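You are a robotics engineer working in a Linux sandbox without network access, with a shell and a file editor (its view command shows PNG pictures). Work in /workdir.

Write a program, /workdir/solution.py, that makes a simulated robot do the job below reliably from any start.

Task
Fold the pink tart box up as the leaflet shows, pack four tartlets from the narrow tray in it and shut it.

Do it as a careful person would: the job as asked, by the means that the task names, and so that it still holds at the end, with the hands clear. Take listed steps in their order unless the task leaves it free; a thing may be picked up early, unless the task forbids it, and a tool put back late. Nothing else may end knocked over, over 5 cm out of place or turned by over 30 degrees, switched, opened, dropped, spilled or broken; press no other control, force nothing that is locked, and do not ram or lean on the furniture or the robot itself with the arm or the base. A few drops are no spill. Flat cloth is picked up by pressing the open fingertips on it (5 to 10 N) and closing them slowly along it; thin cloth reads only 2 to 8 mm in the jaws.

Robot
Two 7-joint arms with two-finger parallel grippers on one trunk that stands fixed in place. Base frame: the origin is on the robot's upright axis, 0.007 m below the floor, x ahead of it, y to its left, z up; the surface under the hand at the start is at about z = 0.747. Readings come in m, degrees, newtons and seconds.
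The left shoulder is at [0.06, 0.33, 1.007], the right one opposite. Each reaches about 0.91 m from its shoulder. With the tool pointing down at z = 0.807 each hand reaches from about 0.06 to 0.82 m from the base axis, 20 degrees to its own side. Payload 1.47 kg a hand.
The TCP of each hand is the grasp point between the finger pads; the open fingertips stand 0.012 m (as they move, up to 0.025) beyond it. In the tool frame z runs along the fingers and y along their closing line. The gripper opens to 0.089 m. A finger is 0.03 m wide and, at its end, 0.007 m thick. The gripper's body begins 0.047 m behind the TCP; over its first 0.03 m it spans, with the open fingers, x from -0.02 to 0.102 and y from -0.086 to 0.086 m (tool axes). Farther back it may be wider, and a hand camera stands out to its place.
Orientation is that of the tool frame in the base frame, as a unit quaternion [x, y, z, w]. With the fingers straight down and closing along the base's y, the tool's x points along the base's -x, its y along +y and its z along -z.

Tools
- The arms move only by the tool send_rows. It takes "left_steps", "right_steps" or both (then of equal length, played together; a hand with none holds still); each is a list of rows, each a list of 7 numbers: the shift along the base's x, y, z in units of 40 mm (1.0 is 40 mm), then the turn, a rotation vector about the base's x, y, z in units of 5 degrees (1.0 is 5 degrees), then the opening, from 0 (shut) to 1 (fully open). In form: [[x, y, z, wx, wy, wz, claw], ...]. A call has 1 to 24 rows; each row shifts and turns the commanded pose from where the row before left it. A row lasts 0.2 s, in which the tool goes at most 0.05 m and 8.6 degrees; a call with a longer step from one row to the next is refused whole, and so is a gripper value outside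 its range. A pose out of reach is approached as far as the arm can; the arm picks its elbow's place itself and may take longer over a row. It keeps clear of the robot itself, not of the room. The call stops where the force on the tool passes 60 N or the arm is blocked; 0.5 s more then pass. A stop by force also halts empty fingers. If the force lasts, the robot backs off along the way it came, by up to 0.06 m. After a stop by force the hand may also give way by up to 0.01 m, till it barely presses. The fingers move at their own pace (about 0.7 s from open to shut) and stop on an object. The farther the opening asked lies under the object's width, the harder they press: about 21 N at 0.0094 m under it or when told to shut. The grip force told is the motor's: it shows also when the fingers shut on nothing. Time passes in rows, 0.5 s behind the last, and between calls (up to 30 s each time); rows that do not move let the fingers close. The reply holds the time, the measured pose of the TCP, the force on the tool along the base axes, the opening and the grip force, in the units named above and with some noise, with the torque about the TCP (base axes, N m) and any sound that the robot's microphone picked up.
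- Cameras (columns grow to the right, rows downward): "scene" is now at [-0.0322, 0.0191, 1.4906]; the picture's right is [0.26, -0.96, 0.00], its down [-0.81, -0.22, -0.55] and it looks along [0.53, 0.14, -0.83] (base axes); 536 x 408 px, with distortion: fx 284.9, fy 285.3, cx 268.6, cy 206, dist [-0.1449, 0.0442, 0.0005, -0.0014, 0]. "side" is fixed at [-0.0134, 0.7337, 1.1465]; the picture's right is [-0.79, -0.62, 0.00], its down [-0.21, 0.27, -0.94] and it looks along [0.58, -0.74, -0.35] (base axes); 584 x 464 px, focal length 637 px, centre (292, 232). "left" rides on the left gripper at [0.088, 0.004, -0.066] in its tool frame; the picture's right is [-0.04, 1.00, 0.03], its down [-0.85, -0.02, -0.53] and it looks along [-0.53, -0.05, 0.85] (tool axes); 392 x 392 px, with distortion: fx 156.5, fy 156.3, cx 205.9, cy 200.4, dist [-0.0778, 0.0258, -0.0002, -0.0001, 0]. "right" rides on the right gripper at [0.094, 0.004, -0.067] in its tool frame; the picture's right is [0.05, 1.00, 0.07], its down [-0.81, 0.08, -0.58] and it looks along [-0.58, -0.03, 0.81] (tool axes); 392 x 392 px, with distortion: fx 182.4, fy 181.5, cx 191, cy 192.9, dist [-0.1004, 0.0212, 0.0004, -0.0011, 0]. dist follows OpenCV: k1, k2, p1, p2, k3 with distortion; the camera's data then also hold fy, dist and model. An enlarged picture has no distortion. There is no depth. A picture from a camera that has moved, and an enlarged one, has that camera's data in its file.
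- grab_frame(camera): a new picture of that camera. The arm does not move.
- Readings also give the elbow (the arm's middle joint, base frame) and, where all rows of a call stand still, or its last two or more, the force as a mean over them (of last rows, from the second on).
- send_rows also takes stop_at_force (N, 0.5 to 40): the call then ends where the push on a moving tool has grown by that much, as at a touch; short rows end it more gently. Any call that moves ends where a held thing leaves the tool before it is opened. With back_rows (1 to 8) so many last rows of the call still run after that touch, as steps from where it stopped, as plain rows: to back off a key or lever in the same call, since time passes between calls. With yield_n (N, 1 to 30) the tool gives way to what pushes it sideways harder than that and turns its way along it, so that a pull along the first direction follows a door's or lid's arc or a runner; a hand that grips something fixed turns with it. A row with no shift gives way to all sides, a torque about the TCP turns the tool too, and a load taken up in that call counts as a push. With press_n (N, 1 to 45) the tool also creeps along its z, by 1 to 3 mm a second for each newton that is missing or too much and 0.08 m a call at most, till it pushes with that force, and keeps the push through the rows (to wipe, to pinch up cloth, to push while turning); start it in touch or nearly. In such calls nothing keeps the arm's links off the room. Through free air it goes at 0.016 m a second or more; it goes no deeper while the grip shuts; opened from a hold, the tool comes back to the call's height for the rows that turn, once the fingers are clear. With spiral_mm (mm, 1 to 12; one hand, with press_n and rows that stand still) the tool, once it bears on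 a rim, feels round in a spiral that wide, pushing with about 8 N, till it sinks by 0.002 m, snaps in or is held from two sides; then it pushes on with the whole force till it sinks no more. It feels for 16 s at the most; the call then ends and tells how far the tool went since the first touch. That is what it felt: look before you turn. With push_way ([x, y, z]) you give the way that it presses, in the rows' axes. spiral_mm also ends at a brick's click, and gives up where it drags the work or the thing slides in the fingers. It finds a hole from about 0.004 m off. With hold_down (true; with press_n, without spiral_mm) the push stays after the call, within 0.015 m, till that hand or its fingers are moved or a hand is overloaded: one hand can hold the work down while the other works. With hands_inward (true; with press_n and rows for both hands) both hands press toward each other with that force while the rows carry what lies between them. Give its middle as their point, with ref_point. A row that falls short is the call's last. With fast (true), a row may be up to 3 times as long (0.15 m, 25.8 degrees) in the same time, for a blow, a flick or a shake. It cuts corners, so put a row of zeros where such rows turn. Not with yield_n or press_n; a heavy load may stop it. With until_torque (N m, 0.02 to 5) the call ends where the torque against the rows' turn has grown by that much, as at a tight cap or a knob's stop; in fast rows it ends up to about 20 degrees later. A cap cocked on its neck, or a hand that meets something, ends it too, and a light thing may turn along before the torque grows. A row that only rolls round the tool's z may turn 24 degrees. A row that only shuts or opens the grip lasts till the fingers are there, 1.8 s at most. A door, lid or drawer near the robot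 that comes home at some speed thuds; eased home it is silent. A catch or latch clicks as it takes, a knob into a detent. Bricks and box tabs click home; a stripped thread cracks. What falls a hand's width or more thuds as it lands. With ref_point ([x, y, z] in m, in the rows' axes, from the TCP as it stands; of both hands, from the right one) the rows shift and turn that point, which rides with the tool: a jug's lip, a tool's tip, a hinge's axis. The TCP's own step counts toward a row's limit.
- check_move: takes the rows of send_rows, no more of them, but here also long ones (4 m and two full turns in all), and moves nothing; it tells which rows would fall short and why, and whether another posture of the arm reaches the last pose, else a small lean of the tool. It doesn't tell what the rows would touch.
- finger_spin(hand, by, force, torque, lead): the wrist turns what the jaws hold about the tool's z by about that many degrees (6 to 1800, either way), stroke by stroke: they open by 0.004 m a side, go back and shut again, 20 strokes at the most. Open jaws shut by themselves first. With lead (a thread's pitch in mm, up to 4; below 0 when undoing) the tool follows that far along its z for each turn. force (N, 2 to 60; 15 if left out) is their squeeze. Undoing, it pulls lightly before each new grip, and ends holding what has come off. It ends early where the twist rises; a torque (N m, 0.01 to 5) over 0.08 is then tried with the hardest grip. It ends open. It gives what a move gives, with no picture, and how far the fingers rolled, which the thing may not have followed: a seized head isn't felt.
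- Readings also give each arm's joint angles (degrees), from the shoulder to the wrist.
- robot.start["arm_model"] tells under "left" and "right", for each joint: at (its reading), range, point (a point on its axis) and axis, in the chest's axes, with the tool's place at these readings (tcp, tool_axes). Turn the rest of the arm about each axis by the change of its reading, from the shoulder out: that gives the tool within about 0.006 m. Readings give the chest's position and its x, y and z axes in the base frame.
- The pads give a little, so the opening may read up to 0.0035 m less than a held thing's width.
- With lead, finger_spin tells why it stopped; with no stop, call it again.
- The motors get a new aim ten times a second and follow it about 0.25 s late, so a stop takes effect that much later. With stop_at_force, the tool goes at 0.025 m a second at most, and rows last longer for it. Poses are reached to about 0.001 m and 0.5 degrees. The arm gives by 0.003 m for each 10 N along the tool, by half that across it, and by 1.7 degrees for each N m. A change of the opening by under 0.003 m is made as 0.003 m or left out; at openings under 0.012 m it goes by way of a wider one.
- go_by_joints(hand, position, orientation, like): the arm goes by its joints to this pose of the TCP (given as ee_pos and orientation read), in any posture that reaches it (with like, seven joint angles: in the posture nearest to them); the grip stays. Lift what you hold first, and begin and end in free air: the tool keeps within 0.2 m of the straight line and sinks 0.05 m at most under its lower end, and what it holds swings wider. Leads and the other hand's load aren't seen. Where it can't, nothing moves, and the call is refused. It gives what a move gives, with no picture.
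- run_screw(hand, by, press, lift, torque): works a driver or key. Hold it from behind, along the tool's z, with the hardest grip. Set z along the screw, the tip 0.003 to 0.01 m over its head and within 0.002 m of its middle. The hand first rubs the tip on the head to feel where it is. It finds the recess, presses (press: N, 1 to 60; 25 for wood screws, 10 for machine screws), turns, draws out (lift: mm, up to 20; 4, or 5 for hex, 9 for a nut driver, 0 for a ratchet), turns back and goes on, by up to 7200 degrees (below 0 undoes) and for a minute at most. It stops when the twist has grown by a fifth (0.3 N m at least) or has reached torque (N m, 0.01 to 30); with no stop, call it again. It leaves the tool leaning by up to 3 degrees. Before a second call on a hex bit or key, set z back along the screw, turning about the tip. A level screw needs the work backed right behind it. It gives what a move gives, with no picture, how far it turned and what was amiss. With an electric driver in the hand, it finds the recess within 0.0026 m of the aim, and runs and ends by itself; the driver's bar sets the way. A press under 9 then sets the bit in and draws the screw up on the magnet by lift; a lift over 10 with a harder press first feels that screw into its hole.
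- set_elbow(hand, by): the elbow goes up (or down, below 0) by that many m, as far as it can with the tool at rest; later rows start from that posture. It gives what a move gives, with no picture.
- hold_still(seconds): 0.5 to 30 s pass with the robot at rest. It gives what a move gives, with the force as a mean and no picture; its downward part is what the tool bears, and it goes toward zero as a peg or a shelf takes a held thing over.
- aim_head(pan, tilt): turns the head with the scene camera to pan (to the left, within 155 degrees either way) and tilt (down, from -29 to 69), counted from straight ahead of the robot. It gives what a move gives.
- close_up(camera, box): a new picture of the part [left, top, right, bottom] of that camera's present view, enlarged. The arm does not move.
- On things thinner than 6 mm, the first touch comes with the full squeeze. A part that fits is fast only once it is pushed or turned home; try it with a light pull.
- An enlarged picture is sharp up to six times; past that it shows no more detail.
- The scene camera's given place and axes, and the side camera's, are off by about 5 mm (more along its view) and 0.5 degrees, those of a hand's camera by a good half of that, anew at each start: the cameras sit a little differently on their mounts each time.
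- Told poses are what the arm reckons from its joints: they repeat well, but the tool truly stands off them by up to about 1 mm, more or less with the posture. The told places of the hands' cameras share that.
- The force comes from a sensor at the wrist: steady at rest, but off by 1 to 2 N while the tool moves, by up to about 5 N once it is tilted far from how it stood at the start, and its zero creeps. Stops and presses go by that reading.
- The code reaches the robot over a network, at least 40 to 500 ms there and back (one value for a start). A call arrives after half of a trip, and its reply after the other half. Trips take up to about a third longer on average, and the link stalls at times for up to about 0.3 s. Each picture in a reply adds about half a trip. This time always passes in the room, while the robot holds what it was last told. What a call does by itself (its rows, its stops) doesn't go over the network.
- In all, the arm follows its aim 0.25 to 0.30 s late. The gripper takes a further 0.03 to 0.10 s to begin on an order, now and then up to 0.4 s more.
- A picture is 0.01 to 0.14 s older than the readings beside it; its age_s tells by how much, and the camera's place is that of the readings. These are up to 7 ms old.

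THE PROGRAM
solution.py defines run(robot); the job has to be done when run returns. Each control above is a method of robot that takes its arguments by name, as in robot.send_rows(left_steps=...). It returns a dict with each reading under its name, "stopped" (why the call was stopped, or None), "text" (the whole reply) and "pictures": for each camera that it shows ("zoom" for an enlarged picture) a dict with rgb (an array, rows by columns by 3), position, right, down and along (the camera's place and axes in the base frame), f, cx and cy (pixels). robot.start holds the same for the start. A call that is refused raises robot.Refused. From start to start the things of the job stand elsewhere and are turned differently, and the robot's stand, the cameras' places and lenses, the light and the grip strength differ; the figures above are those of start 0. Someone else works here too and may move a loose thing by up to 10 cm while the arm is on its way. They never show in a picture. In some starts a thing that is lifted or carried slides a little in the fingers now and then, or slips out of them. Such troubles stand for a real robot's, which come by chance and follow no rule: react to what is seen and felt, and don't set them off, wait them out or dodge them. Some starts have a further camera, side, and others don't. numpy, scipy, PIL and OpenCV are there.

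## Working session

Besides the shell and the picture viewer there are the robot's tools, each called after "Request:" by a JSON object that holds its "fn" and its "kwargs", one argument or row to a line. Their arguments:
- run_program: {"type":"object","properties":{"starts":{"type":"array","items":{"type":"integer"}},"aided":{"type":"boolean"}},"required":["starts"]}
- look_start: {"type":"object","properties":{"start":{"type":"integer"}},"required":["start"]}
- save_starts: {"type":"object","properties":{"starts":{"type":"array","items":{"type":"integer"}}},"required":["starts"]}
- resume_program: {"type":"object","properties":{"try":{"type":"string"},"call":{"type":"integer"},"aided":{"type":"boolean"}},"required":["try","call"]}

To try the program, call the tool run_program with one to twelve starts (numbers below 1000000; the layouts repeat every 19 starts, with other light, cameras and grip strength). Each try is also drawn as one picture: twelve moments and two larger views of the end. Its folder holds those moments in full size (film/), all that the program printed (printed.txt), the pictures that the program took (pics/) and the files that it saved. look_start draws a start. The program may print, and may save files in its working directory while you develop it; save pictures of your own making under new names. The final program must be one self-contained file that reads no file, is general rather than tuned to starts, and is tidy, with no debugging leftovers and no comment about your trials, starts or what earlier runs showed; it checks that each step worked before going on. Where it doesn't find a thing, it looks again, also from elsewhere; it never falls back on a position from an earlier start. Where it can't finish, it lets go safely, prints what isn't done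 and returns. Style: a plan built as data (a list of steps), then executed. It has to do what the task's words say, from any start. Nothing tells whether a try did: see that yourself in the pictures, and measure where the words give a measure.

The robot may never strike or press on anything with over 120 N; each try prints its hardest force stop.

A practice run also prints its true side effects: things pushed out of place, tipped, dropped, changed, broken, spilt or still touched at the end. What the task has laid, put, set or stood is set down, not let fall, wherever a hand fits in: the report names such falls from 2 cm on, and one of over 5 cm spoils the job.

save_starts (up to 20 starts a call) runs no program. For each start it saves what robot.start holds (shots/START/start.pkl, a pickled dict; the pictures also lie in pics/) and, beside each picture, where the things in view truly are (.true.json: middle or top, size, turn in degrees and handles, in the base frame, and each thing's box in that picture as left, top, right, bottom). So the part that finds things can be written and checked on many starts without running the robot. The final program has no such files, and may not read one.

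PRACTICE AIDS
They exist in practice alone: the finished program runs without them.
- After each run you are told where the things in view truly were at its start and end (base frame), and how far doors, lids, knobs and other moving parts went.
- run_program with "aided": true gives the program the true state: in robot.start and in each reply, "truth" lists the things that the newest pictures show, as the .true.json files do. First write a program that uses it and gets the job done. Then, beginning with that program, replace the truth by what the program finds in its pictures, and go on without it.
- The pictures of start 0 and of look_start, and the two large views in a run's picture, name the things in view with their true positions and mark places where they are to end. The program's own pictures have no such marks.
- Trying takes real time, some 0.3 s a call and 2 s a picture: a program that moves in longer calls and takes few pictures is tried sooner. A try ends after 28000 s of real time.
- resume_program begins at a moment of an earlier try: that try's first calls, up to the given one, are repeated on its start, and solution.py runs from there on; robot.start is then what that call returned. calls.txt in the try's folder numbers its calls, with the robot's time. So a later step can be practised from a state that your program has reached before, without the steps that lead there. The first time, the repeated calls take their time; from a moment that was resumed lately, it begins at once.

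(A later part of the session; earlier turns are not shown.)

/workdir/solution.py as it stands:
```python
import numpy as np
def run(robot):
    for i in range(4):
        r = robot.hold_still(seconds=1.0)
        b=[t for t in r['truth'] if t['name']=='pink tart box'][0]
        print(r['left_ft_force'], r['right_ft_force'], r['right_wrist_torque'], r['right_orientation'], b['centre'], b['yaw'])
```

```bash
cd /workdir && cat src/e1_view.py src/e2_eyes.py
```

```text
# ---------------------------------------------------------------- pictures

def sample(image, pixels, outside=np.nan):
    """The picture's values at a table of (column, row) places."""
    return cv2.remap(image, pixels.astype(np.float32), None, cv2.INTER_LINEAR, borderValue=(outside,) * 3)


class View:
    """A picture, the camera that took it, and the balls round the arms that may hide things."""

    def __init__(self, picture, camera, balls):
        self.rgb, self.camera, self.balls = picture["rgb"], camera, balls
        self.told = shift(*1000 * np.array(picture["position"]))
        axes = np.column_stack([picture[axis] for axis in ("right", "down", "along")])
        self.told[:3, :3] = Rotation.from_matrix(axes).as_matrix()
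        self.pose = self.told
        self.focal = vec(picture["f"], picture.get("fy", picture["f"]))
        self.centre = vec(picture["cx"], picture["cy"]) - 0.5
        self.size = vec(*self.rgb.shape[1::-1])
        self.distortion = vec(*picture.get("dist", np.zeros(5)))
        red, green, blue = cv2.split(cv2.GaussianBlur(self.rgb.astype(np.float32), (0, 0), 0.7))
        pink = (red - green) / (red + green + 25)
        # Card in the shade looks much pinker than lit card, which must not count as an edge.
        self.pink = np.clip(pink - np.median(pink[pink < np.percentile(pink, 10) + 0.09]), -0.05, 0.17)
        self.vote = np.clip(self.pink / 0.07 - 1, -1, 1)
        self.yellow = (np.minimum(red, green) - blue) / (green + blue + 25)

    def correct(self, error):
        """Allow for the shift and turn by which the camera sits off its told place."""
        self.pose = self.told @ shift(*error[:3]) @ turn(*error[3:])
        return self

    def project(self, points):
        local = (points - self.pose[:3, 3]) @ self.pose[:3, :3]
        x, y = np.moveaxis(np.clip(local[..., :2] / np.maximum(local[..., 2:], 1), -20, 20), -1, 0)
        k1, k2, p1, p2, k3 = self.distortion
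        square = np.minimum(x * x + y * y, 4)
        radial = 1 + square * (k1 + square * (k2 + square * k3)) + 2 * (p1 * y + p2 * x)
        return self.centre + self.focal * np.stack([x * radial + p2 * square, y * radial + p1 * square], -1)

    def rays(self, pixels):
        matrix = np.array([[self.focal[0], 0, self.centre[0]], [0, self.focal[1], self.centre[1]], [0, 0, 1]])
        flat = cv2.undistortPoints(np.reshape(pixels, (-1, 1, 2)).astype(float), matrix, self.distortion)[:, 0]
        return unit(np.column_stack([flat, np.ones(len(flat))]) @ self.pose[:3, :3].T)

    def scale(self, points):
        """Pixels per mm at these points."""
        return self.focal[0] / np.maximum((points - self.pose[:3, 3]) @ self.pose[:3, 2], 1)

    def sees(self, points):
        """Which points lie in the picture with no arm in front of them."""
        pixels, rays = self.project(points), points - self.pose[:3, 3]
        seen = ((pixels > 3) & (pixels < self.size - 4)).all(axis=-1)
        distance = np.linalg.norm(rays, axis=-1)
        for centre, radius in zip(self.balls[:, :3] - self.pose[:3, 3], self.balls[:, 3]):
            tangent = centre @ centre - (radius + 3) ** 2
            if tangent > 0:
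                seen &= (rays @ centre < np.sqrt(tangent) * distance) | (distance ** 2 < tangent)
        return seen

    def silhouette(self, box):
        mask = np.zeros(self.rgb.shape[:2], np.uint8)
        pixels = np.round(16 * self.project(RIM.points(box))).astype(np.int32)
        for panel in range(len(PANELS)):
            cv2.fillPoly(mask, [pixels[RIM.panel == panel]], 1, shift=4)
        return mask.astype(np.float32)


class Rim:
    """Points along the edges of all panels, each with the direction of its edge."""

    def __init__(self):
        rows = [(index, *(a + part * (b - a)), *unit(b - a))
                for index, (_, _, corners) in enumerate(PANELS.values())
                for a, b in zip(corners, np.roll(corners, -1, axis=0))
                for part in np.linspace(0, 1, int(np.linalg.norm(b - a) / 8) + 1, endpoint=False)]
        panel, self.at, self.along = np.split(np.array(rows), [1, 4], axis=1)
        self.panel = panel[:, 0].astype(int)

    def points(self, box, offset=0.0):
        frames = box.frames()[self.panel]
        return np.einsum("nij,nj->ni", frames[:, :3, :3], self.at + offset) + frames[:, :3, 3]


RIM = Rim()
CELL = 3.0      # mm per cell of a map of the table


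def table_map(height, cell=CELL):
    """A grid of points over all that the robot can reach."""
    x, y = np.mgrid[50:1000:cell, -850:850:cell]
    return np.stack([x, y, np.full_like(x, height)], -1)


def search_box(view, box, yaws):
    """Slide the box's outline over the table to where it best covers what is pink."""
    grid = table_map(box.middle[2])
    pixels, seen = view.project(grid), view.sees(grid)
    votes = sample(view.vote, pixels, 0) * seen
    found = []
    for yaw in yaws:
        turned = box.changed(vec(0, 0, 0, yaw - box.yaw))
        shape = sample(view.silhouette(turned), pixels, 0)
        left, top, wide, high = cv2.boundingRect((shape > 0.5).astype(np.uint8))
        if wide:
            scores = cv2.matchTemplate(votes, shape[top:top + high, left:left + wide], cv2.TM_CCORR)
            _, score, _, (column, row) = cv2.minMaxLoc(scores)
            found.append((score, shape.sum(), turned.changed(CELL * vec(row - top, column - left, 0, 0))))
    score, area, best = max(found, key=lambda entry: entry[0], default=(0, 1, None))
    return best if score > 0.3 * area else None


def search_angles(views, box, panels):
    """Fold these panels to where the box best covers what is pink; in doubt they stay as they are."""
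    votes = []
    for view in views if panels else ():
        pixels = np.moveaxis(np.indices(view.pink.shape)[::-1, ::2, ::2], 0, -1)
        seen = view.sees(view.pose[:3, 3] + 2000 * view.rays(pixels)).reshape(pixels.shape[:2])
        weight = np.linalg.norm(box.outline(panels[0]).mean(axis=0) - view.pose[:3, 3]) / view.focal[0] * 2
        votes.append(view.vote[::2, ::2] * seen * weight ** 2)

    def score(guess):
        covered = sum((vote * view.silhouette(guess)[::2, ::2]).sum() for view, vote in zip(views, votes))
        return covered - 6 * sum(abs(guess.angle[panel] - box.angle[panel]) for panel in panels)

    best = box
    for panel in 2 * tuple(panels):
        best = max([best] + [best.folded({panel: angle}) for angle in range(0, 121, 8)], key=score)
    return best


def find_edges(view, box, reach):
    """Where pink ends near the box's outline: which points of the rim, on which face, and where."""
    frames = box.frames()
    facing = np.sign(((view.pose[:3, 3] - frames[:, :3, 3]) * frames[:, :3, 2]).sum(axis=1))
    face = np.outer(facing[RIM.panel], UP * CARD / 2)
    points = RIM.points(box, face)
    pixels, scale = view.project(points), view.scale(points)
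    normal = unit(view.project(RIM.points(box, face + RIM.along)) - pixels + 1e-9)[:, ::-1] * (1, -1)
    steps = np.linspace(-1, 1, 41) * (reach * scale + 2.5)[:, None]
    silhouette = view.silhouette(box)
    inside = sample(silhouette, pixels[:, None] + steps[..., None] * normal[:, None], 0.5)
    outward = inside[:, :14].mean(axis=1) - inside[:, -14:].mean(axis=1)
    normal *= np.where(outward < 0, -1, 1)[:, None]
    lines = pixels[:, None] + steps[..., None] * normal[:, None]
    fall = np.nan_to_num(sample(view.pink, lines - 1.5 * normal[:, None])
                         - sample(view.pink, lines + 1.5 * normal[:, None]))
    peak = fall.argmax(axis=1)[:, None]
    height = np.take_along_axis(fall, peak, 1)
    weight = np.maximum(fall - height / 2, 1e-9) * (np.abs(steps - np.take_along_axis(steps, peak, 1)) < 3)
    found = pixels + normal * np.average(steps, axis=1, weights=weight)[:, None]
    beside = sample(silhouette, (pixels + normal * (1 + scale[:, None]))[None], 1)[0]
    outline = (np.abs(outward) > 0.9) & (beside < 0.5) & view.sees(points)
    use = outline & (height[:, 0] > 0.04)
    return use, face, found[use], normal[use] / np.hypot(0.5, 0.6 * scale[use, None]), outline.sum()


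def fit_box(views, box, errors, information):
    """Adjust the box, and with it the cameras, until its outline lies on the edges in the pictures.

    The unknowns are the changes of the box and then of the cameras, as far as the information
    matrix of what was known before goes. Also gives the share of the outline that fits.
    """
    def state(change):
        mounts = np.pad(change[4 + len(CREASES):], (0, errors.size))[:errors.size]
        return box.changed(change), errors + mounts.reshape(errors.shape)

    def misses(change, edges):
        box, errors = state(change)
        return np.concatenate([
            ((view.correct(errors[view.camera]).project(RIM.points(box, face)[use]) - found) * normal).sum(axis=1)
            for view, (use, face, found, normal, _) in zip(views, edges)])

    change = np.zeros(len(information))
    for reach in (20, 14, 9, 6, 4, 3, 3):
        now, mounts = state(change)
        edges = [find_edges(view.correct(mounts[view.camera]), now, reach) for view in views]
        miss = misses(change, edges)
        slopes = np.column_stack([(misses(change + step, edges) - miss) / 0.01
                                  for step in 0.01 * np.eye(len(change))])
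        step = np.zeros(len(change))
        for _ in range(4):
            weighted = slopes.T / (1 + ((miss + slopes @ step) / (reach / 2)) ** 2) / 4
            gained = information + weighted @ slopes
            step = -np.linalg.solve(gained, weighted @ miss + information @ change)
        change += step
    share = (np.abs(misses(change, edges)) < 3).sum() / max(sum(edge[-1] for edge in edges), 30)
    return *state(change), gained, share


def triangulate(views):
    """Points in space, from corners that are followed through three pictures of one moving camera."""
    greys = [cv2.cvtColor(view.rgb, cv2.COLOR_RGB2GRAY) for view in views]
    greys = [cv2.convertScaleAbs(grey, alpha=110 / grey.mean()) for grey in greys]
    corners = cv2.goodFeaturesToTrack(greys[1], 1200, 0.01, 4)
    if corners is None:
        return np.zeros((0, 3))
    ray, good, depths = views[1].rays(corners), True, []
    for grey, view in zip(greys[::2], views[::2]):
        there, tracked, _ = cv2.calcOpticalFlowPyrLK(greys[1], grey, corners, None, winSize=(11, 11))
        back, _, _ = cv2.calcOpticalFlowPyrLK(grey, greys[1], there, None, winSize=(11, 11))
        other, base = view.rays(there), (view.pose - views[1].pose)[:3, 3]
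        crossing = np.cross(ray, other)
        depths.append((np.cross(base, other) * crossing).sum(axis=1) / ((crossing ** 2).sum(axis=1) + 1e-12))
        skew = view.focal[0] * np.abs((unit(np.cross(base, ray)) * other).sum(axis=1))
        good = good & (tracked[:, 0] > 0) & (np.linalg.norm(back - corners, axis=2)[:, 0] < 0.4) & (skew < 0.7)
    depth = np.mean(depths, axis=0)
    points = views[1].pose[:3, 3] + depth[:, None] * ray
    return points[good & (np.ptp(depths, axis=0) < 0.04 * depth) & (depth < 900) & views[1].sees(points)]


def fill_boards(points, table):
    """The leaflets' boards show corners only where they are printed: fill them in down to the table."""
    chance, filled = np.random.default_rng(0), [points]
    points = points[points[:, 2] > table + 35]
    while len(points) >= 15:
        a, b, c = points[chance.integers(len(points), size=(3, 400))]
        normals = unit(np.cross(b - a, c - a) + 1e-9)
        close = np.abs(normals @ points.T - (normals * a).sum(axis=1)[:, None]) < 8
        close &= np.abs(normals[:, 2:]) < 0.55
        on = close[close.sum(axis=1).argmax()]
        if on.sum() < 15:
            break
        board, points = points[on], points[~on]
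        normal = np.linalg.svd(board - board.mean(axis=0))[2][2]
        board = board - np.outer((board - board.mean(axis=0)) @ normal, normal)
        level = unit(np.cross(UP, normal))
        slope = np.cross(normal, level)
        for side, height in product((-20, 0, 20), np.arange(table, board[:, 2].max() + 70, 35)):
            filled.append(board + side * level + np.outer(height - board[:, 2], slope / slope[2]))
    points = np.vstack(filled)
    return points[np.unique(np.round(points / 20), axis=0, return_index=True)[1]]


def find_tartlets(view, table):
    """The middles of the round yellow tops that are of a tartlet's size."""
    grid = table_map(table + 22, CELL / 2)
    pixels, seen = view.project(grid), view.sees(grid)
    yellow = sample(view.yellow, pixels, 0)
    mask = ((yellow > np.median(yellow[seen]) + 0.22) & seen).astype(np.uint8)
    mask = cv2.morphologyEx(mask, cv2.MORPH_CLOSE, np.ones((5, 5)))
    inner = cv2.distanceTransform(mask, cv2.DIST_L2, 5) * CELL / 2
    count, cores = cv2.connectedComponents((inner > 15).astype(np.uint8))
    found = []
    for core in (cores == label for label in range(1, count)):
        middle, radius = grid[core].mean(axis=0), inner[core].max()
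        if 17 < radius < 29 and np.linalg.norm(grid[core] - middle, axis=1).max() < radius - 7:
            found.append(middle)
    return np.reshape(found, (-1, 3))


class Eyes:
    """Finds things with the head's and the hands' cameras, and learns how these sit on their mounts."""

    CAMERAS = ("scene", "left", "right")

    def __init__(self, rig):
        self.rig = rig
        self.errors = np.zeros((3, 6))
        # The covariance of the table's height and the cameras' errors.
        self.doubt = np.diag(vec(10, 5, 5, 8, 0.5, 0.5, 0.5, *[3, 3, 4, 0.3, 0.3, 0.3] * 2) ** 2)
        self.wide = None

    def view(self, camera, box=None):
        robot, index = self.rig.robot, self.CAMERAS.index(camera)
        picture = (robot.close_up(camera=camera, box=box)["pictures"]["zoom"] if box
                   else robot.grab_frame(camera=camera)["pictures"][camera])
        return View(picture, index, np.vstack([hand.balls for hand in self.rig.hands])).correct(self.errors[index])

    def aim(self, pan, tilt=55.0):
        self.rig.call("aim_head", pan=float(pan), tilt=tilt)
        self.wide = self.view("scene")

    def close_up(self, points, margin):
        """The head camera's enlarged picture of these points."""
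        pixels, spare = self.wide.project(points), margin * self.wide.scale(points).mean()
        corners = np.clip([pixels.min(axis=0) - spare, pixels.max(axis=0) + spare], 0, self.wide.size)
        return self.view("scene", corners.astype(int).ravel().tolist() if np.ptp(corners, axis=0).min() > 30 else None)

    def find(self, box):
        """Turn the head until it has the box in view."""
        for pan in (0, -40, 40):
            self.aim(pan)
            found = search_box(self.wide, box, range(0, 360, 4))
            if found:
                self.aim(heading(found.middle) / 2)
                return found
        raise Trouble("the box is nowhere to be seen")

    def follow(self, box, unsure=(), learn=False):
        """The box as new pictures show it; only the unsure creases may have other angles."""
        views = [self.close_up(RIM.points(box), 70), self.view("left"), self.view("right")]
        spread = vec(50, 50, 0.01, 20, *[8 if panel in unsure else 0.01 for panel in CREASES])
        information = np.diag(np.pad(spread ** -2, (0, self.errors.size * learn)))
        kept = np.ix_(*[np.r_[2, len(spread):len(information)]] * 2)
        if learn:
            information[kept] = np.linalg.inv(self.doubt)
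        guesses, elsewhere = [box], search_box(views[0], box, box.yaw + np.arange(-40, 41, 4))
        if elsewhere and box.distance(elsewhere) > 10:
            guesses.append(elsewhere)
        fits = [fit_box(views, search_angles(views, guess, unsure), self.errors, information) for guess in guesses]
        box, errors, information, share = max(fits, key=lambda fit: fit[-1])
        record(self, views, guesses[0], box, unsure, share)  #DEV
        if share < 0.45:
            raise Trouble("the box does not look as it should")
        if learn:
            self.errors, self.doubt = errors, np.linalg.inv(information)[kept]
        return box

    def touched(self, box, height):
        """Take in the height at which a finger felt the base."""
        gain = self.doubt[0] / (self.doubt[0, 0] + 0.1)
        change = gain * (height - CARD / 2 - box.middle[2])
        self.errors += change[1:].reshape(self.errors.shape)
        self.doubt -= np.outer(gain, self.doubt[0])
        return box.changed(vec(0, 0, change[0], 0))

    def scan(self, box):
        """Points on whatever else stands on the table, from each hand's camera as it moves sideways."""
        points = []
        for hand in self.rig.hands:
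            views = [self.view(hand.name)]
            for _ in range(3):
                hand.go([moved(hand.way, (0, 25 * hand.side, 0))])
                self.rig.call("hold_still", seconds=0.5)
                views.append(self.view(hand.name))
            points += [triangulate(views[:3]), triangulate(views[1:])]
        points, table = np.vstack(points), box.middle[2]
        off_card = np.linalg.norm(points[:, None, :2] - RIM.points(box)[:, :2], axis=2).min(axis=1) > 12
        return fill_boards(points[off_card & (points[:, 2] > table + 18)], table)

    def tartlets(self, hand=None):
        """The tartlets that a hand's camera shows, or else the head's."""
        if hand:
            return find_tartlets(self.view(hand.name), self.rig.table)
        area = np.array(list(product((250, 850), (-400, 450), [self.rig.table])))
        return find_tartlets(self.close_up(area, 0), self.rig.table)
```

```bash
cd /workdir && cat src/f_strokes.py src/h_plan.py
```

```text
# ---------------------------------------------------------------- strokes

ABOVE = 85.0    # fingertips at this height pass over the standing walls
BEND = 2.2      # mm per row; card that is bent faster resists enough to shift the box
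SET = 4.0       # seconds that a crease needs to take a fold


def finger(frame, at, attitude, width, spot=(0, 0), **more):
    """The waypoint that puts a spot (tool x, y) of the fingers' end at a place in the frame."""
    return Way(frame @ shift(*at) @ attitude @ DOWN @ shift(-spot[0], -spot[1], -tip(width)), width, **more)


def arc(radius, angle, along=0.0):
    """A point on the outer face of a panel, in its crease's frame."""
    return vec(radius * cos(angle) + CARD / 2 * sin(angle), along, radius * sin(angle) - CARD / 2 * cos(angle))


def pin(box, lean, x, y, width=OPEN, yaw=0.0, force=36.0):
    """Press the base or the lid onto the table with spread fingers, leaning across their closing line."""
    def way(z, **more):
        return finger(box.frame(), (x, y, z), turn(z=yaw) @ turn(x=-lean), width, (PAD * np.sign(lean), 0), **more)

    push = Push(-force * UP, 1.5 + force / 12, 8, ease=True)
    return [way(ABOVE), way(2), way(CARD / 2 - 0.47 * force, push=push, load=force / 2, pause=True)]


def drag(box, by, lean):
    """Slide the box a little way under the fingertips."""
    above, touch, press = pin(box, lean, 0, 0, force=8)
    return [above, touch, press, Way(shift(*by) @ press.pose, OPEN, CREEP), moved(above, by)]


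def let_go(way, width=40.0):
    """Open the jaws and draw the fingers back."""
    free = Way(way.pose, width)
    return [free, free, Way(way.pose @ shift(z=-65), width)]


def tow(box, panel, goal):
    """Pinch a standing side and slide the box by it to where the goal lies."""
    angle = box.angle[panel]

    def way(part, radius, width, lift=0.0, **more):
        there = Box(box.middle + part * (goal.middle - box.middle), box.yaw + part * (goal.yaw - box.yaw))
        return finger(there.crease(panel), (radius * cos(angle), 0, radius * sin(angle) + lift),
                      turn(y=90 - angle), width, **more)

    ways = [way(0, ABOVE, 50), way(0, 30, 50), way(0, 30, 0, pace=CREEP)]
    ways += [way(part, 30, 0, 3, pace=SLOW) for part in np.linspace(0, 1, 9)]
    ways.append(way(1, 30, 0, wait=0.5))
    return ways + let_go(ways[-1])


def pad_corner(frame, at, toward, width, yaw=9.0, tilt=7.0, **more):
    """The waypoint that leads with one corner of the outer finger's pad."""
    attitude = turn(x=-13 * toward) @ turn(z=yaw * toward) @ turn(y=tilt)
    return finger(frame, at, attitude, width, (PAD * toward, width / 2), **more)


def peel(box, panel, along, toward, force):
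    """Break the crease of a flat panel: a pad bears on its edge and leads it up by friction.

    The finger first feels the height of the card. Each lift then leaves the edge a little
    higher, so that the pad gets a deeper hold for the next.
    """
    frame = box.laid_open().crease(panel)

    def way(angle, out, up=0.0, pace=CREEP, **more):
        at = arc(length(panel) + out, angle, along) + up * UP
        return pad_corner(frame, at, toward, 57, 2, 5, pace=pace, **more)

    ways = [way(0, 6, ABOVE, FAST), way(0, -12, 10, FAST), way(0, -12, push=Push(-4 * UP, 0.8, 4)),
            way(0, -12, 5), way(0, 6, 5, SLOW)]
    for peak, wait, load in ((4.5, 0, 0), (20, SET / 2, 2.5), (45, SET / 2, 2.0)):
        ways += [way(0, 6, -1.6), way(0, 0, -1.6),
                 way(0, -7, -1.6, CREEP / 2, push=Push(-force * frame[:3, 0], 1.0, 25))]
        ways += [way(angle, -7, pace=CREEP / 2) for angle in np.linspace(0, peak, int(peak / 7) + 2)[1:]]
        ways += [way(peak, -7, wait=wait, load=load), way(peak, 3, pace=CREEP / 2),
                 way(0, 6, length(panel) * sin(peak))]
    return ways + [way(0, 6, ABOVE, FAST)]


def scoop(frame, reach, along, toward, begin, until):
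    """Get a pad under the edge of a panel that stands a little off the table, and raise it."""
    def way(angle, out, up=0.0, pace=BEND):
        at = arc(reach, angle, along) + vec(out, 0, up - np.interp(angle, (35, 75), (9, 17)))
        return pad_corner(frame, at, toward, np.interp(angle, (30, 70), (50, 22)), pace=pace)

    return [way(begin, 9, ABOVE, FAST), way(begin, 9, 0, FAST)] + [
        way(angle, np.interp(angle, (40, 70), (-3, 0))) for angle in np.linspace(begin, until, 9)]


def fold_up(box, panel, along, aside, toward, peak):
    """Bend a peeled panel past the angle that it is to spring back to."""
    frame, reach, along = box.laid_open().crease(panel), length(panel), along + aside * toward

    def way(at, **more):
        return pad_corner(frame, at + (0, along, 0), toward, 22, **more)

    ways = scoop(frame, reach, along, toward, np.clip(box.angle[panel] - 20, 14, 60), 85)
    ways += [way(arc(reach - 15, angle), pace=BEND) for angle in np.linspace(95, peak, 6)]
    ways[-1] = ways[-1]._replace(wait=SET / 2, load=1.0)
    ways += [way(arc(reach - 13, angle)) for angle in np.linspace(peak, 80, 4)[1:]]
    return ways + [way(vec(10, 0, ABOVE))]


def swing_ear(box, panel, peak, yaw):
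    """Sweep an ear round its crease with the shut fingers."""
    x, y = (1 if "near" in panel else -1), (1 if "back" in panel else -1)

    def way(angle, height=12, **more):
        at = x * (HALF_X - 45 * sin(angle)), y * (87.7 + 45 * cos(angle)), height
        return finger(box.frame(), at, turn(z=yaw), 0, **more)

    last = peak - 21
    ways = [way(-60, ABOVE)] + [way(angle) for angle in np.linspace(-60, last, 11)]
    ways[-1] = ways[-1]._replace(wait=SET, load=0.1)
    ways += [way(last - back) for back in (20, 40, 60)]
    return ways + [way(last - 60, ABOVE)]


def raise_wall(box, wall, span, reach, toward, course):
    """Stand up the panel at the wall's far end, pinch it, and lift the wall by it.

    The course lists the wall's angle, the slope of the pinched panel and how long to stay so.
    """
    frame = box.crease(wall)

    def way(angle, slope, width=0.0, **more):
        at = vec(span * cos(angle), 0, span * sin(angle)) + arc(reach - 22, slope)
        return finger(frame, at, turn(y=90 - slope), width, (0, width / 2 + CARD / 2), **more)

    ways = scoop(frame @ shift(span), reach, PAD * toward, toward, 14, 80)
    ways += [way(0, 85, 22), way(0, 85, pace=CREEP / 2)]
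    for before, (*after, wait) in zip([(0, 85)] + course, course):
        ways += [way(*state) for state in np.linspace(before[:2], after, 9)[1:]]
        ways[-1] = ways[-1]._replace(wait=wait)
    return ways + let_go(ways[-1])


def roll_over(box):
    """One fingertip holds the front wall upright, the other leads the inner wall over the ears."""
    frame = box.crease("front wall") @ shift(y=-45)

    def way(angle, slope, radius, pace=SLOW):
        outer = arc(radius, angle)
        inner = arc(WALL, angle) + arc(4, angle + 90) + arc(np.interp(slope, (146, 230), (33, 44)), slope)
        x, _, z = inner - outer
        width = np.hypot(x, z)
        return finger(frame, outer, turn(y=heading((-x, z))), width, (0, width / 2), pace=pace)

    first = way(70, 138, 45)
    ways = [moved(first, place(frame, (x, 0, z)) - frame[:3, 3]) for x, z in ((60, 40), (60, 0))]
    ways += [first, way(80, 142, 44), way(88, 146, 43)]
    ways += [way(88, slope, radius, CREEP) for slope, radius
             in ((163, 42), (180, 40), (195, 36), (210, 30), (225, 25), (238, 21))]
    return ways + squeeze(frame)


def squeeze(frame):
    """Shut the jaws on the double wall and roll them, which lifts the tabs over the base.

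    They ease off while the other hand begins to press the wall's top down, and then shut once more.
    """
    def way(lean, apart, x, width=0.0, **more):
        pose = finger(frame, (x, 0, 17), turn(y=lean), apart, (0, apart / 2)).pose
        return Way(pose, width, CREEP / 2, **more)

    ways = [way(-10, 30, 7.5, 30), way(-10, 25, 7.5), way(-7, 20, 5.5), way(-4, 14, 3.5), way(-1, 9, 1.5),
            way(2, 7, 0.8), way(0, 7, 0.8, 9, pause=True), way(0, 6, 0.8, pause=True), way(0, 6, 0.8, 14)]
    return ways + let_go(ways[-1], 30)


def seat_tabs(box, lean, yaw):
    """Pin the base while the inner wall is led over, then press on the top of the double wall."""
    def way(y, z, **more):
        return finger(box.frame(), (64, y, z), turn(z=yaw) @ turn(x=-lean), 0, **more)

    top = 3 - HALF_Y
    ways = pin(box, lean, 0, 35)
    return ways + [ways[0], way(0, ABOVE), way(top, ABOVE), way(top, WALL + 6),
                   way(top, WALL - 4, pace=CREEP, push=Push(-15 * UP, 3, 6), pause=True),
                   way(top, WALL - 6, push=Push(-50 * UP, 3, 6, sound="click")), way(top, ABOVE)]


def lead_lid(box, lean):
    """Lead the lid over from behind and press it down, with the second finger behind the back wall."""
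    frame = box.crease("back wall")

    def lift(wall, slope, lean, radius=150.0, width=0.0, off=0.0):
        at = arc(WALL, wall) + arc(radius, slope) + arc(off, slope - 90)
        return finger(frame, at, turn(y=lean), width, (0, -width / 2 - THICK), pace=SLOW)

    def lower(slope, off=0.0, pace=CREEP / 2, **more):
        behind = arc(36, 90) + vec(2 + off, 0, 0)
        x, _, z = arc(WALL, 90) + arc(68, slope) - behind
        width = np.hypot(x, z)
        return finger(frame, behind, turn(y=heading((-x, z))), width, (0, width / 2), pace=pace, **more)

    now = box.angle["back wall"], box.angle["back wall"] + box.angle["lid"]
    over = [moved(lift(*now, lean, 195, off=30), 40 * UP), lift(*now, lean, 195, off=30), lift(*now, lean, off=30)]
    over += [lift(*state) for state in np.linspace((*now, lean), (88, max(115, now[1]), 38), 5)]
    over += [lift(89, max(138, now[1]), 38, 78, 80), lower(148, 4, CREEP), lower(157, 1, CREEP, pause=True)]
    free = lower(180, 7)
    return over + [lower(164), lower(171, pause=True),
                   lower(178), lower(183.5, wait=SET), moved(free, 3 * UP), moved(free, 70 * UP)]


def tuck_flap(box):
    """Keep the box from sliding while the lid comes over, then bend the flap in behind the front wall."""
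    def way(y, z, lean=12.0, **more):
        return finger(box.frame(), (0, y, z), turn(x=lean) @ turn(z=180), 0, (-PAD, 0), **more)

    return [way(-110, ABOVE, 40), way(-105, 40, 40), way(-91.5, 40, 40, pace=CREEP, pause=True),
            way(-130, 45, 40), way(-130, 72), way(-100, 71, pace=CREEP), way(-88, 64, pace=CREEP),
            way(-75, 61, pace=CREEP, pause=True), way(-95, 63, pace=CREEP), way(-170, 150)]


def carry(box, tartlet, slot, grip, pitch):
    """The fingertips' way from over a tartlet to its slot in the box, kept low outside it.

    The jaws close along the heading grip at first, and across the slot's diagonal in the box.
    """
    goal = place(box.frame(), slot)
    twist = (box.yaw + heading(slot) - grip) % 180 - 90

    def way(at, height, part, pace=SLOW * 2):
        attitude = turn(z=grip + part * twist) @ turn(x=pitch) @ shift(z=abs(pitch) / 8 - 8)
        return finger(shift(*at[:2], box.middle[2] + 19), (0, 0, height), attitude, 50, pace=pace)._replace(width=70)

    before = goal + unit(tartlet - goal) * min(190, np.linalg.norm(tartlet - goal))
    return [way(tartlet, 85, 0), way(tartlet, 35, 0), way(tartlet, 0, 0, CREEP), way(tartlet, 28, 0, CREEP * 2),
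            way(before, 62, 0.5), way(goal, 62, 1), way(goal, 8, 1), way(goal, -2.5, 1, CREEP / 2), way(goal, 85, 1)]




# ---------------------------------------------------------------- the plan

# What a step is for, what does it, with which arguments, and which creases it changes.
Step = namedtuple("Step", "name act arguments creases", defaults=((), ()))

EARS = ("near back ear", "far back ear", "near front ear", "far front ear")
FRONT = ("front wall", "wall top", "inner wall")
BACK = ("back wall", "lid", "flap")

PLAN = [
    Step("find the blank", Job.survey),
    Step("raise the near side", Job.side, ["near side"], ["near side"]),
    Step("make room round the blank", Job.make_room),
    Step("raise the far side", Job.side, ["far side"], ["far side"]),
    *[Step(f"turn in the {ear}", Job.ear, [ear], [ear]) for ear in EARS],
    Step("raise the front wall", Job.front_wall, creases=FRONT),
    Step("lock the inner wall over the ears", Job.inner_wall, creases=FRONT),
    Step("make room round the lid", Job.make_room),
    Step("raise the back wall and the lid", Job.back_wall, creases=BACK),
    *[Step(f"fold the {wing}", Job.wing, [wing], [wing]) for wing in ("near wing", "far wing")],
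    Step("fold the flap and stand the lid up", Job.flap, creases=BACK),
    Step("make room before the box", Job.make_room, [55]),
    *[Step(f"pack tartlet {count}", Job.pack, [count]) for count in (1, 2, 3, 4)],
    Step("shut the lid", Job.shut, creases=BACK),
]
TRIES = 5


def do_step(job, step):
    """Do a step until its own check says that it has worked."""
    job.touched, upset = step.creases, False
    for _ in range(TRIES):
        try:
            if upset:
                job.recover()
            if step.act(job, *step.arguments):
                return True
            upset = False
            print(f"{step.name}: not yet as it should be")
        except (Trouble, job.rig.robot.Refused) as trouble:
            upset = True
            print(f"{step.name}: {trouble}")
    return False


def run(robot):
    job, remaining = Job(robot), list(PLAN)
    while remaining and do_step(job, remaining[0]):
        remaining.pop(0)
    try:
        job.retreat()
        for hand in job.rig.hands:
            job.rig.park(hand)
    except (Trouble, robot.Refused) as trouble:
        print(f"stand clear: {trouble}")
    print("Not done: " + "; ".join(step.name for step in remaining) if remaining else "The box is packed and shut.")
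```

```bash
cd /workdir && cat src/g_job.py; cat build.py; cat all.sh; ls dev
```

```text
# ---------------------------------------------------------------- the job

SLOTS = 35.0 * np.array([(-1, 1, 0), (-1, -1, 0), (1, 1, 0), (1, -1, 0)])


def as_balls(points, radius):
    return np.column_stack([points, np.full(len(points), radius)])


def apart(points, others):
    """How far each point lies from the nearest of the others, seen from above."""
    return np.linalg.norm(points[:, None, :2] - others[None, :, :2], axis=2).min(axis=1, initial=1e3)


class Stroke(namedtuple("Stroke", "job shape arguments flip")):
    """A motion of one hand that is laid out anew, each time, for where the box then is."""

    def __call__(self):
        ways = self.shape(self.job.box, *self.arguments)
        return flipped(ways) if self.flip else ways


def elbow_room(work, help_):
    """How near two arms come when they take turns, the helping one first."""
    helps, works = ([option.balls[part] for part in turns(option.ways)] for option in (help_, work))
    order = [balls for pair in zip(helps, works) for balls in pair]
    return min(gap(moving, resting[-1]).min() for resting, moving in zip(order, order[1:]))


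class Job:
    """Carries out the steps of the plan."""

    def __init__(self, robot):
        self.rig = Rig(robot)
        self.eyes = Eyes(self.rig)
        self.box = Box((450, 0, TABLE), 180)
        self.around = self.tartlets = np.zeros((0, 3))
        self.nearest = 0.0      # so near to the robot the table is known to bear the box
        self.touched = ()       # the creases that the present step works on
        self.peeled = []        # a panel's name for each try to peel it
        self.hold = None        # the stroke by which a hand holds the box
        self.way_out = []       # that hand's way back

    # ------------------------------------------------------------ seeing

    def look(self, unsure=(), learn=False):
        """Update the box from new pictures; tells how far it has moved."""
        before, self.box = self.box, self.eyes.follow(self.box, unsure, learn)
        self.rig.table = self.box.middle[2] - CARD / 2
        self.rig.wall = min(self.rig.wall, RIM.points(self.box)[:, 1].min() - 55)
        self.around = self.around[apart(self.around, self.tartlets) > 35]
        self.rig.things = np.vstack([as_balls(self.around, 4), as_balls(self.tartlets - 15 * UP, 27)])
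        self.assume({})
        return self.box.distance(before)

    def assume(self, angles):
        self.box = self.box.folded(angles)
        self.rig.card = as_balls(self.box.raised_points(), 0)

    def expect(self, angles):
        """Measure creases that should now stand at about these angles."""
        self.assume(angles)
        self.look(tuple(angles))

    def confirm(self):
        """Look once more before touching: the box may have been moved while the arms were on their way."""
        if self.look() > 20:
            raise Moved("the box has been moved")

    # ------------------------------------------------------------ handling

    def strokes(self, shape, *choices, flips=(False, True)):
        """The strokes of this shape for all choices of its arguments."""
        return [Stroke(self, shape, arguments, flip) for arguments in product(*choices) for flip in flips]

    def pins(self, hand, *spots):
        """The strokes that pin the box at one of the spots and keep clear of its walls."""
        strokes = [stroke for spot in spots
                   for stroke in self.strokes(pin, -hand.side * vec(20, 30, 10, 40), *zip(spot))]
        return [stroke for stroke in strokes if gap(hand_at(stroke()[-2])[:-2], self.rig.card) > 0]

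    def release(self):
        hand = self.rig.holder
        if hand:
            self.rig.park(self.rig.other(hand))
            self.rig.holder = self.hold = None
            hand.go(self.way_out)

    def bring(self, hand, strokes):
        """Bring one hand to the start of one of the strokes, with the other out of the way."""
        self.release()
        self.rig.park(self.rig.other(hand))
        stroke = self.rig.reach(hand, self.rig.options(hand, strokes))
        if not stroke:
            raise NoWay(f"the {hand.name} hand finds no free way")
        self.confirm()
        return stroke

    def alone(self, hand, strokes):
        hand.perform(self.bring(hand, strokes)())

    def take_hold(self, hand, option):
        """Do the first turn of a helping stroke, if the hand can get there."""
        self.release()
        self.rig.park(self.rig.other(hand))
        if not self.rig.reach(hand, [option]):
            return False
        self.confirm()
        ways = option.stroke()[turns(option.ways)[0]]
        self.rig.holder, self.hold, self.way_out = hand, option.stroke, ways[-2::-1]
        hand.perform(ways)
        return True

    def bring_both(self, choices):
        """Let one hand hold the box and bring the other to its work; gives that hand and its stroke."""
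        rig, pairs = self.rig, []
        for hand, strokes, helps in choices:
            helper, works = rig.other(hand), rig.options(hand, strokes)[:24]
            stroke = rig.holder is helper and self.hold in helps and rig.reach(hand, works)
            if stroke:
                return hand, stroke
            pairs += product([hand], [works], rig.options(helper, helps)[:40])

        def cost(pair):
            _, works, help_ = pair
            return help_.cost + min((work.cost + crowding(elbow_room(work, help_)) for work in works), default=np.inf)

        paired(pairs)  #DEV
        for hand, works, help_ in cheapest(pairs, cost)[:6]:
            stroke = self.take_hold(rig.other(hand), help_) and rig.reach(hand, works)
            if stroke:
                return hand, stroke
        raise NoWay("the hands do not both fit at the box")

    def together(self, *choices):
        """One hand works and the other helps, by turns; a choice is (hand, its strokes, helping strokes)."""
        hand, stroke = self.bring_both(choices)
        self.confirm()
        works, helps = ([ways[part] for part in turns(ways)] for ways in (stroke(), self.hold()))
        hand.perform(works[0])
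        for help_, work in zip(helps[1:], works[1:]):
            self.rig.holder = self.hold = None
            self.rig.other(hand).perform(help_)
            hand.perform(work)

    def retreat(self):
        """Let go and lift both hands off the work, the one that holds it last."""
        for hand in self.rig.hands:
            hand.laden = False
            if hand is not self.rig.holder and hand.pose[2, 3] < self.rig.table + ABOVE + 10:
                hand.go(let_go(Way(hand.pose, 0), max(30, hand.width + 8)))
        self.release()

    def recover(self):
        """Stand back after a mishap and find out how things are."""
        self.retreat()
        try:
            self.look(self.touched)
        except Trouble:
            for hand in self.rig.hands:
                self.rig.park(hand)
            self.box = self.eyes.find(self.box)
            self.look(self.touched)

    # ------------------------------------------------------------ the steps

    def survey(self):
        """Find the box and all else on the table, and calibrate the cameras on the flat blank."""
        rig = self.rig

        def hover(hand, aside, *attitudes):
            spot = shift(380, aside * hand.side, rig.table + 250)
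            return rig.options(hand, [stay(spot @ attitude @ DOWN, 0) for attitude in attitudes])

        self.box = self.eyes.find(self.box)
        self.look(learn=True)
        for hand in rig.hands:
            rig.reach(hand, hover(hand, 160, turn(y=-20) @ turn(z=90)))
        self.look(learn=True)
        self.around = self.eyes.scan(self.box)
        self.look(learn=True)
        for hand in rig.hands:
            rig.reach(hand, hover(hand, 200, turn(), turn(z=180)))
        self.look(learn=True)
        self.alone(rig.right, self.strokes(pin, *zip((15, 0, 0, OPEN, 0, 6))))
        self.box = self.eyes.touched(self.box, place(rig.right.pose, (0, 0, tip(OPEN)))[2] - PAD * sin(15))
        rig.right.go([moved(rig.right.way, 120 * UP)])
        self.look(learn=True)
        self.tartlets = self.eyes.tartlets()
        self.nearest = min(self.box.middle[0] - 50, 490)
        return True

    def free_place(self, apron):
        """The best place to be had with room for the fingers all round the box and in reach of both arms.

        The apron is the further room that is wanted before the front wall.
        """
        tray = [np.linspace(a, a + 1.08 * (b - a), 8) for a, b in product(self.tartlets, repeat=2)]
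        low = np.vstack([as_balls(self.around[self.around[:, 2] < self.rig.table + 50], 0),
                         as_balls(np.reshape(tray, (-1, 3)), 52)])
        low[:, 2] = 0

        def room(box):
            points = np.vstack([RIM.points(box)[::3], place(box.frame(), (0, -HALF_Y - apron, 0))])
            return gap(as_balls(points * (1, 1, 0), 0), low)

        def cost(box):
            (x, y, _), askew = box.middle, (box.yaw - 2) % 360 - 180
            return (3 * max(0, 45 - room(box)) + 3 * max(0, self.nearest - x) + 0.5 * abs(x - 485)
                    + 0.4 * abs(y + 30) + 3 * abs(askew) + 0.05 * box.distance(self.box))

        turned = (182 - self.box.yaw + 180) % 360 - 180
        moves = [vec(x, y, 0, turned + yaw) for x, y, yaw
                 in product(range(-120, 181, 15), range(-100, 281, 20), (-8, -4, 0, 4, 8))]
        least = min(8, room(self.box) - 2)
        for move in sorted(moves, key=lambda move: cost(self.box.changed(move))):
            if all(room(self.box.changed(part * move)) > least for part in np.linspace(0.1, 1, 7)):
                return self.box.changed(move)
        return self.box

    def make_room(self, apron=0.0):
        goal = self.free_place(apron)
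        if self.box.distance(goal) > 25:
            self.alone(self.rig.right, self.strokes(tow, ["near side"], [goal]))
            self.box = goal
            self.look()
        return self.box.distance(goal) <= 25

    def peel(self, panel, *choices):
        """Lift a flat panel off the table; a choice is (hand, place along the edge, leans, pins)."""
        if self.box.angle[panel] >= 8:
            return
        tries = self.peeled.count(panel)
        if tries % 2:
            # The table's edge may be in the finger's way.
            inward = -22 * self.box.laid_open().crease(panel)[:3, 0]
            self.alone(self.rig.right, self.strokes(drag, [inward], (-10, -20, 10)))
            self.look()
        self.peeled.append(panel)
        self.together(*[(hand, self.strokes(peel, [panel], [along], leans, [8 + tries % 3]), pins)
                        for hand, along, leans, pins in choices])
        self.expect({panel: 22})

    def fold(self, panel, peak, aside, *choices):
        """Peel a panel in line with the pinning hand, then bend it over a little aside from that."""
        self.peel(panel, *choices)
        self.together(*[(hand, self.strokes(fold_up, [panel], [along], [aside], leans, [peak]), pins)
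                        for hand, along, leans, pins in choices])

    def side(self, panel):
        out = 1 if "near" in panel else -1
        self.fold(panel, 157, 40, *[
            (hand, 0, [-out * hand.side], self.pins(self.rig.other(hand), (-56 * out, 0, OPEN, 90 * out * hand.side)))
            for hand in self.rig.hands])
        self.assume({ear: -12 for ear in PANELS if PANELS[ear].parent == panel})
        self.expect({panel: 87})
        return self.box.angle[panel] > 75

    def ear(self, panel):
        left, right = self.rig.hands
        hand, pins = (right, self.pins(left, (0, -60))) if "back" in panel else (left, self.pins(right, (0, 35)))
        self.together((hand, self.strokes(swing_ear, [panel], [150], (0, 90, 45, -45)), pins))
        self.expect({panel: 85})
        return self.box.angle[panel] > 60

    def front_wall(self):
        hand, pins = self.rig.left, self.pins(self.rig.right, (0, 35))
        course = [(88, 100, SET), (8, 118, SET), (42, 102, 0)]
        self.peel("inner wall", (hand, 0, (1, -1), pins))
        self.together((hand, self.strokes(raise_wall, ["front wall"], [WALL], [56.5], (1, -1), [course]), pins))
        self.expect({"front wall": 45, "wall top": 25, "inner wall": 25})
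        return self.box.angle["front wall"] > 20

    def inner_wall(self):
        self.rig.heard.clear()
        self.together((self.rig.left, self.strokes(roll_over), self.strokes(seat_tabs, (20, 28), (-25, -45))))
        if "click" not in self.rig.heard:
            raise Trouble("the tabs did not click")
        self.assume({"front wall": 90, "wall top": 88, "inner wall": 92, "near side": 89, "far side": 89,
                     "near front ear": 90, "far front ear": 90})
        self.look()
        return True

    def lift_lid(self, course):
        self.together((self.rig.right, self.strokes(raise_wall, ["back wall"], [WALL + LID], [48], (-1, 1), [course]),
                       self.pins(self.rig.left, (0, -30))))

    def back_wall(self):
        """Crease the back wall, and lay the lid down again so that the table backs it for the wings."""
        self.peel("flap", (self.rig.right, 0, (-1, 1), self.pins(self.rig.left, (0, -30))))
        self.lift_lid([(92, 100, 0.5), (0, 75, SET / 2)])
        self.expect({"back wall": 0, "flap": 38})
        self.assume({"back wall": 0})
        return self.box.angle["flap"] > 20

    def wing(self, panel):
        out = 1 if "near" in panel else -1
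        pins = self.pins(self.rig.left, (-34 * out, 205, 56), (-22 * out, 205, 56))
        self.fold(panel, 165, 26, (self.rig.right, 88 * out, [out], pins))
        self.expect({panel: 94})
        return self.box.angle[panel] > 80

    def flap(self):
        self.lift_lid([(0, 116, SET), (92, 118, SET), (35, 100, 0)])
        self.expect({"back wall": 31, "lid": 0, "flap": 63})
        return self.box.angle["back wall"] > 15 and self.box.angle["flap"] > 48

    def blocked(self):
        """For each tartlet, which of the slots in the box it blocks."""
        return np.linalg.norm(self.tartlets[:, None, :2] - place(self.box.frame(), SLOTS)[:, :2], axis=2) < 58

    def grips(self, tartlet, slot):
        """The strokes that take the tartlet with room for the fingers, the roomiest first."""
        others = self.tartlets[apart(self.tartlets, tartlet[None]) > 1]
        things = np.vstack([as_balls(self.around, 0), as_balls(others, 27), self.rig.card])

        def room(stroke):
            return gap(hand_at(stroke()[2])[-4:], things)

        strokes = self.strokes(carry, [tartlet], [slot], range(0, 180, 20), (0, -12, -24))
        return sorted((s for s in strokes if room(s) > 0), key=lambda s: crowding(room(s)) - s.arguments[-1] / 12)

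    def pack(self, count):
        hand = self.rig.left
        self.release()
        self.rig.park(self.rig.right)
        self.rig.park(hand)
        self.tartlets = self.eyes.tartlets()
        self.look()
        blocked = self.blocked()
        packed = blocked.sum(axis=1) == 1
        if packed.sum() >= count:
            return True
        if packed.all():
            raise Trouble("no further tartlet is to be seen")
        tartlet = self.tartlets[np.argmax(~packed * (self.tartlets[:, 0] + 1000 * blocked.any(axis=1)))]
        stroke = self.bring(hand, self.grips(tartlet, SLOTS[np.argmin(blocked[packed].any(axis=0))]))
        seen = self.eyes.tartlets(hand)
        log("tartlet", tartlet, seen)  #DEV
        if apart(tartlet[None], seen)[0] > 12:
            raise Moved("the tartlet has been moved")
        ways = stroke._replace(arguments=(seen[np.argmin(apart(seen, tartlet[None]))], *stroke.arguments[1:]))()
        hand.go(ways[:3])
        width = hand.grip_gently()
        hand.laden = True
        hand.go([way._replace(width=width) for way in ways[3:-1]])
        hand.laden = False
        log("held", hand.width, hand.reading("finger_force"))  #DEV
        hand.go([way._replace(width=width + 12) for way in (ways[-2], *ways[-2:])])
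        self.tartlets = self.eyes.tartlets(hand)
        self.look()
        return (self.blocked().sum(axis=1) == 1).sum() >= count

    def shut(self):
        self.together((self.rig.right, self.strokes(lead_lid, (25, 12)), self.strokes(tuck_flap, flips=[False])))
        self.assume({"back wall": 90, "near back ear": 90, "far back ear": 90})
        self.expect({"lid": 91, "flap": 88})
        return self.box.angle["lid"] > 86


"""build.py first last [run[:start]] [extra files]  -> solution.py for dev"""
import sys,glob,base64,pickle,os
first,last=int(sys.argv[1]),int(sys.argv[2])
rest=sys.argv[3:]
res=None
if first>0:
    r,_,s=rest.pop(0).partition(':')
    d=glob.glob(f'runs/{int(r):03d}_*start{s or "*"}')[0]; b=open(f'{d}/s{first-1:02d}.pkl','rb').read(); res=base64.b64encode(b).decode()
    print('resume',d[5:],pickle.loads(b)['n'])
src=''.join(open(f).read() for f in sorted(glob.glob('src/*.py')))
src+=open('dev/glue.py').read()
for f in rest: src+=open(f).read()
src+=f'\nFIRST,LAST,RESUME={first},{last},{res!r}\n'+os.environ.get('X','')+'\n'
open('solution.py','w').write(src)
compile(src,'solution.py','exec')
N=${1:-$(ls -d runs/* | tail -1 | cut -c6-8)}
for r in $(ls -dv runs/${N}_start${S:-*}); do echo "#### $r"; grep -vE "${G:-^pairs|^grip|STOP.*left the tool}" $r/log.txt | sed -E 's/  +/ /g; s/\[ /[/g; s/ \]/]/g; s/(^==.*\] [0-9.]+) .*/\1/' | cut -c1-${W:-170} | tail -${T:-80}; done
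e1.py
e2.py
e3.py
e4.py
glue.py
k1.py
lay.py
lib0.py
off.py
ortho.npy
p1.py
t.py
truth_eyes.py
v1.py
v2.py
vl.py
x.py
x_close.py
```

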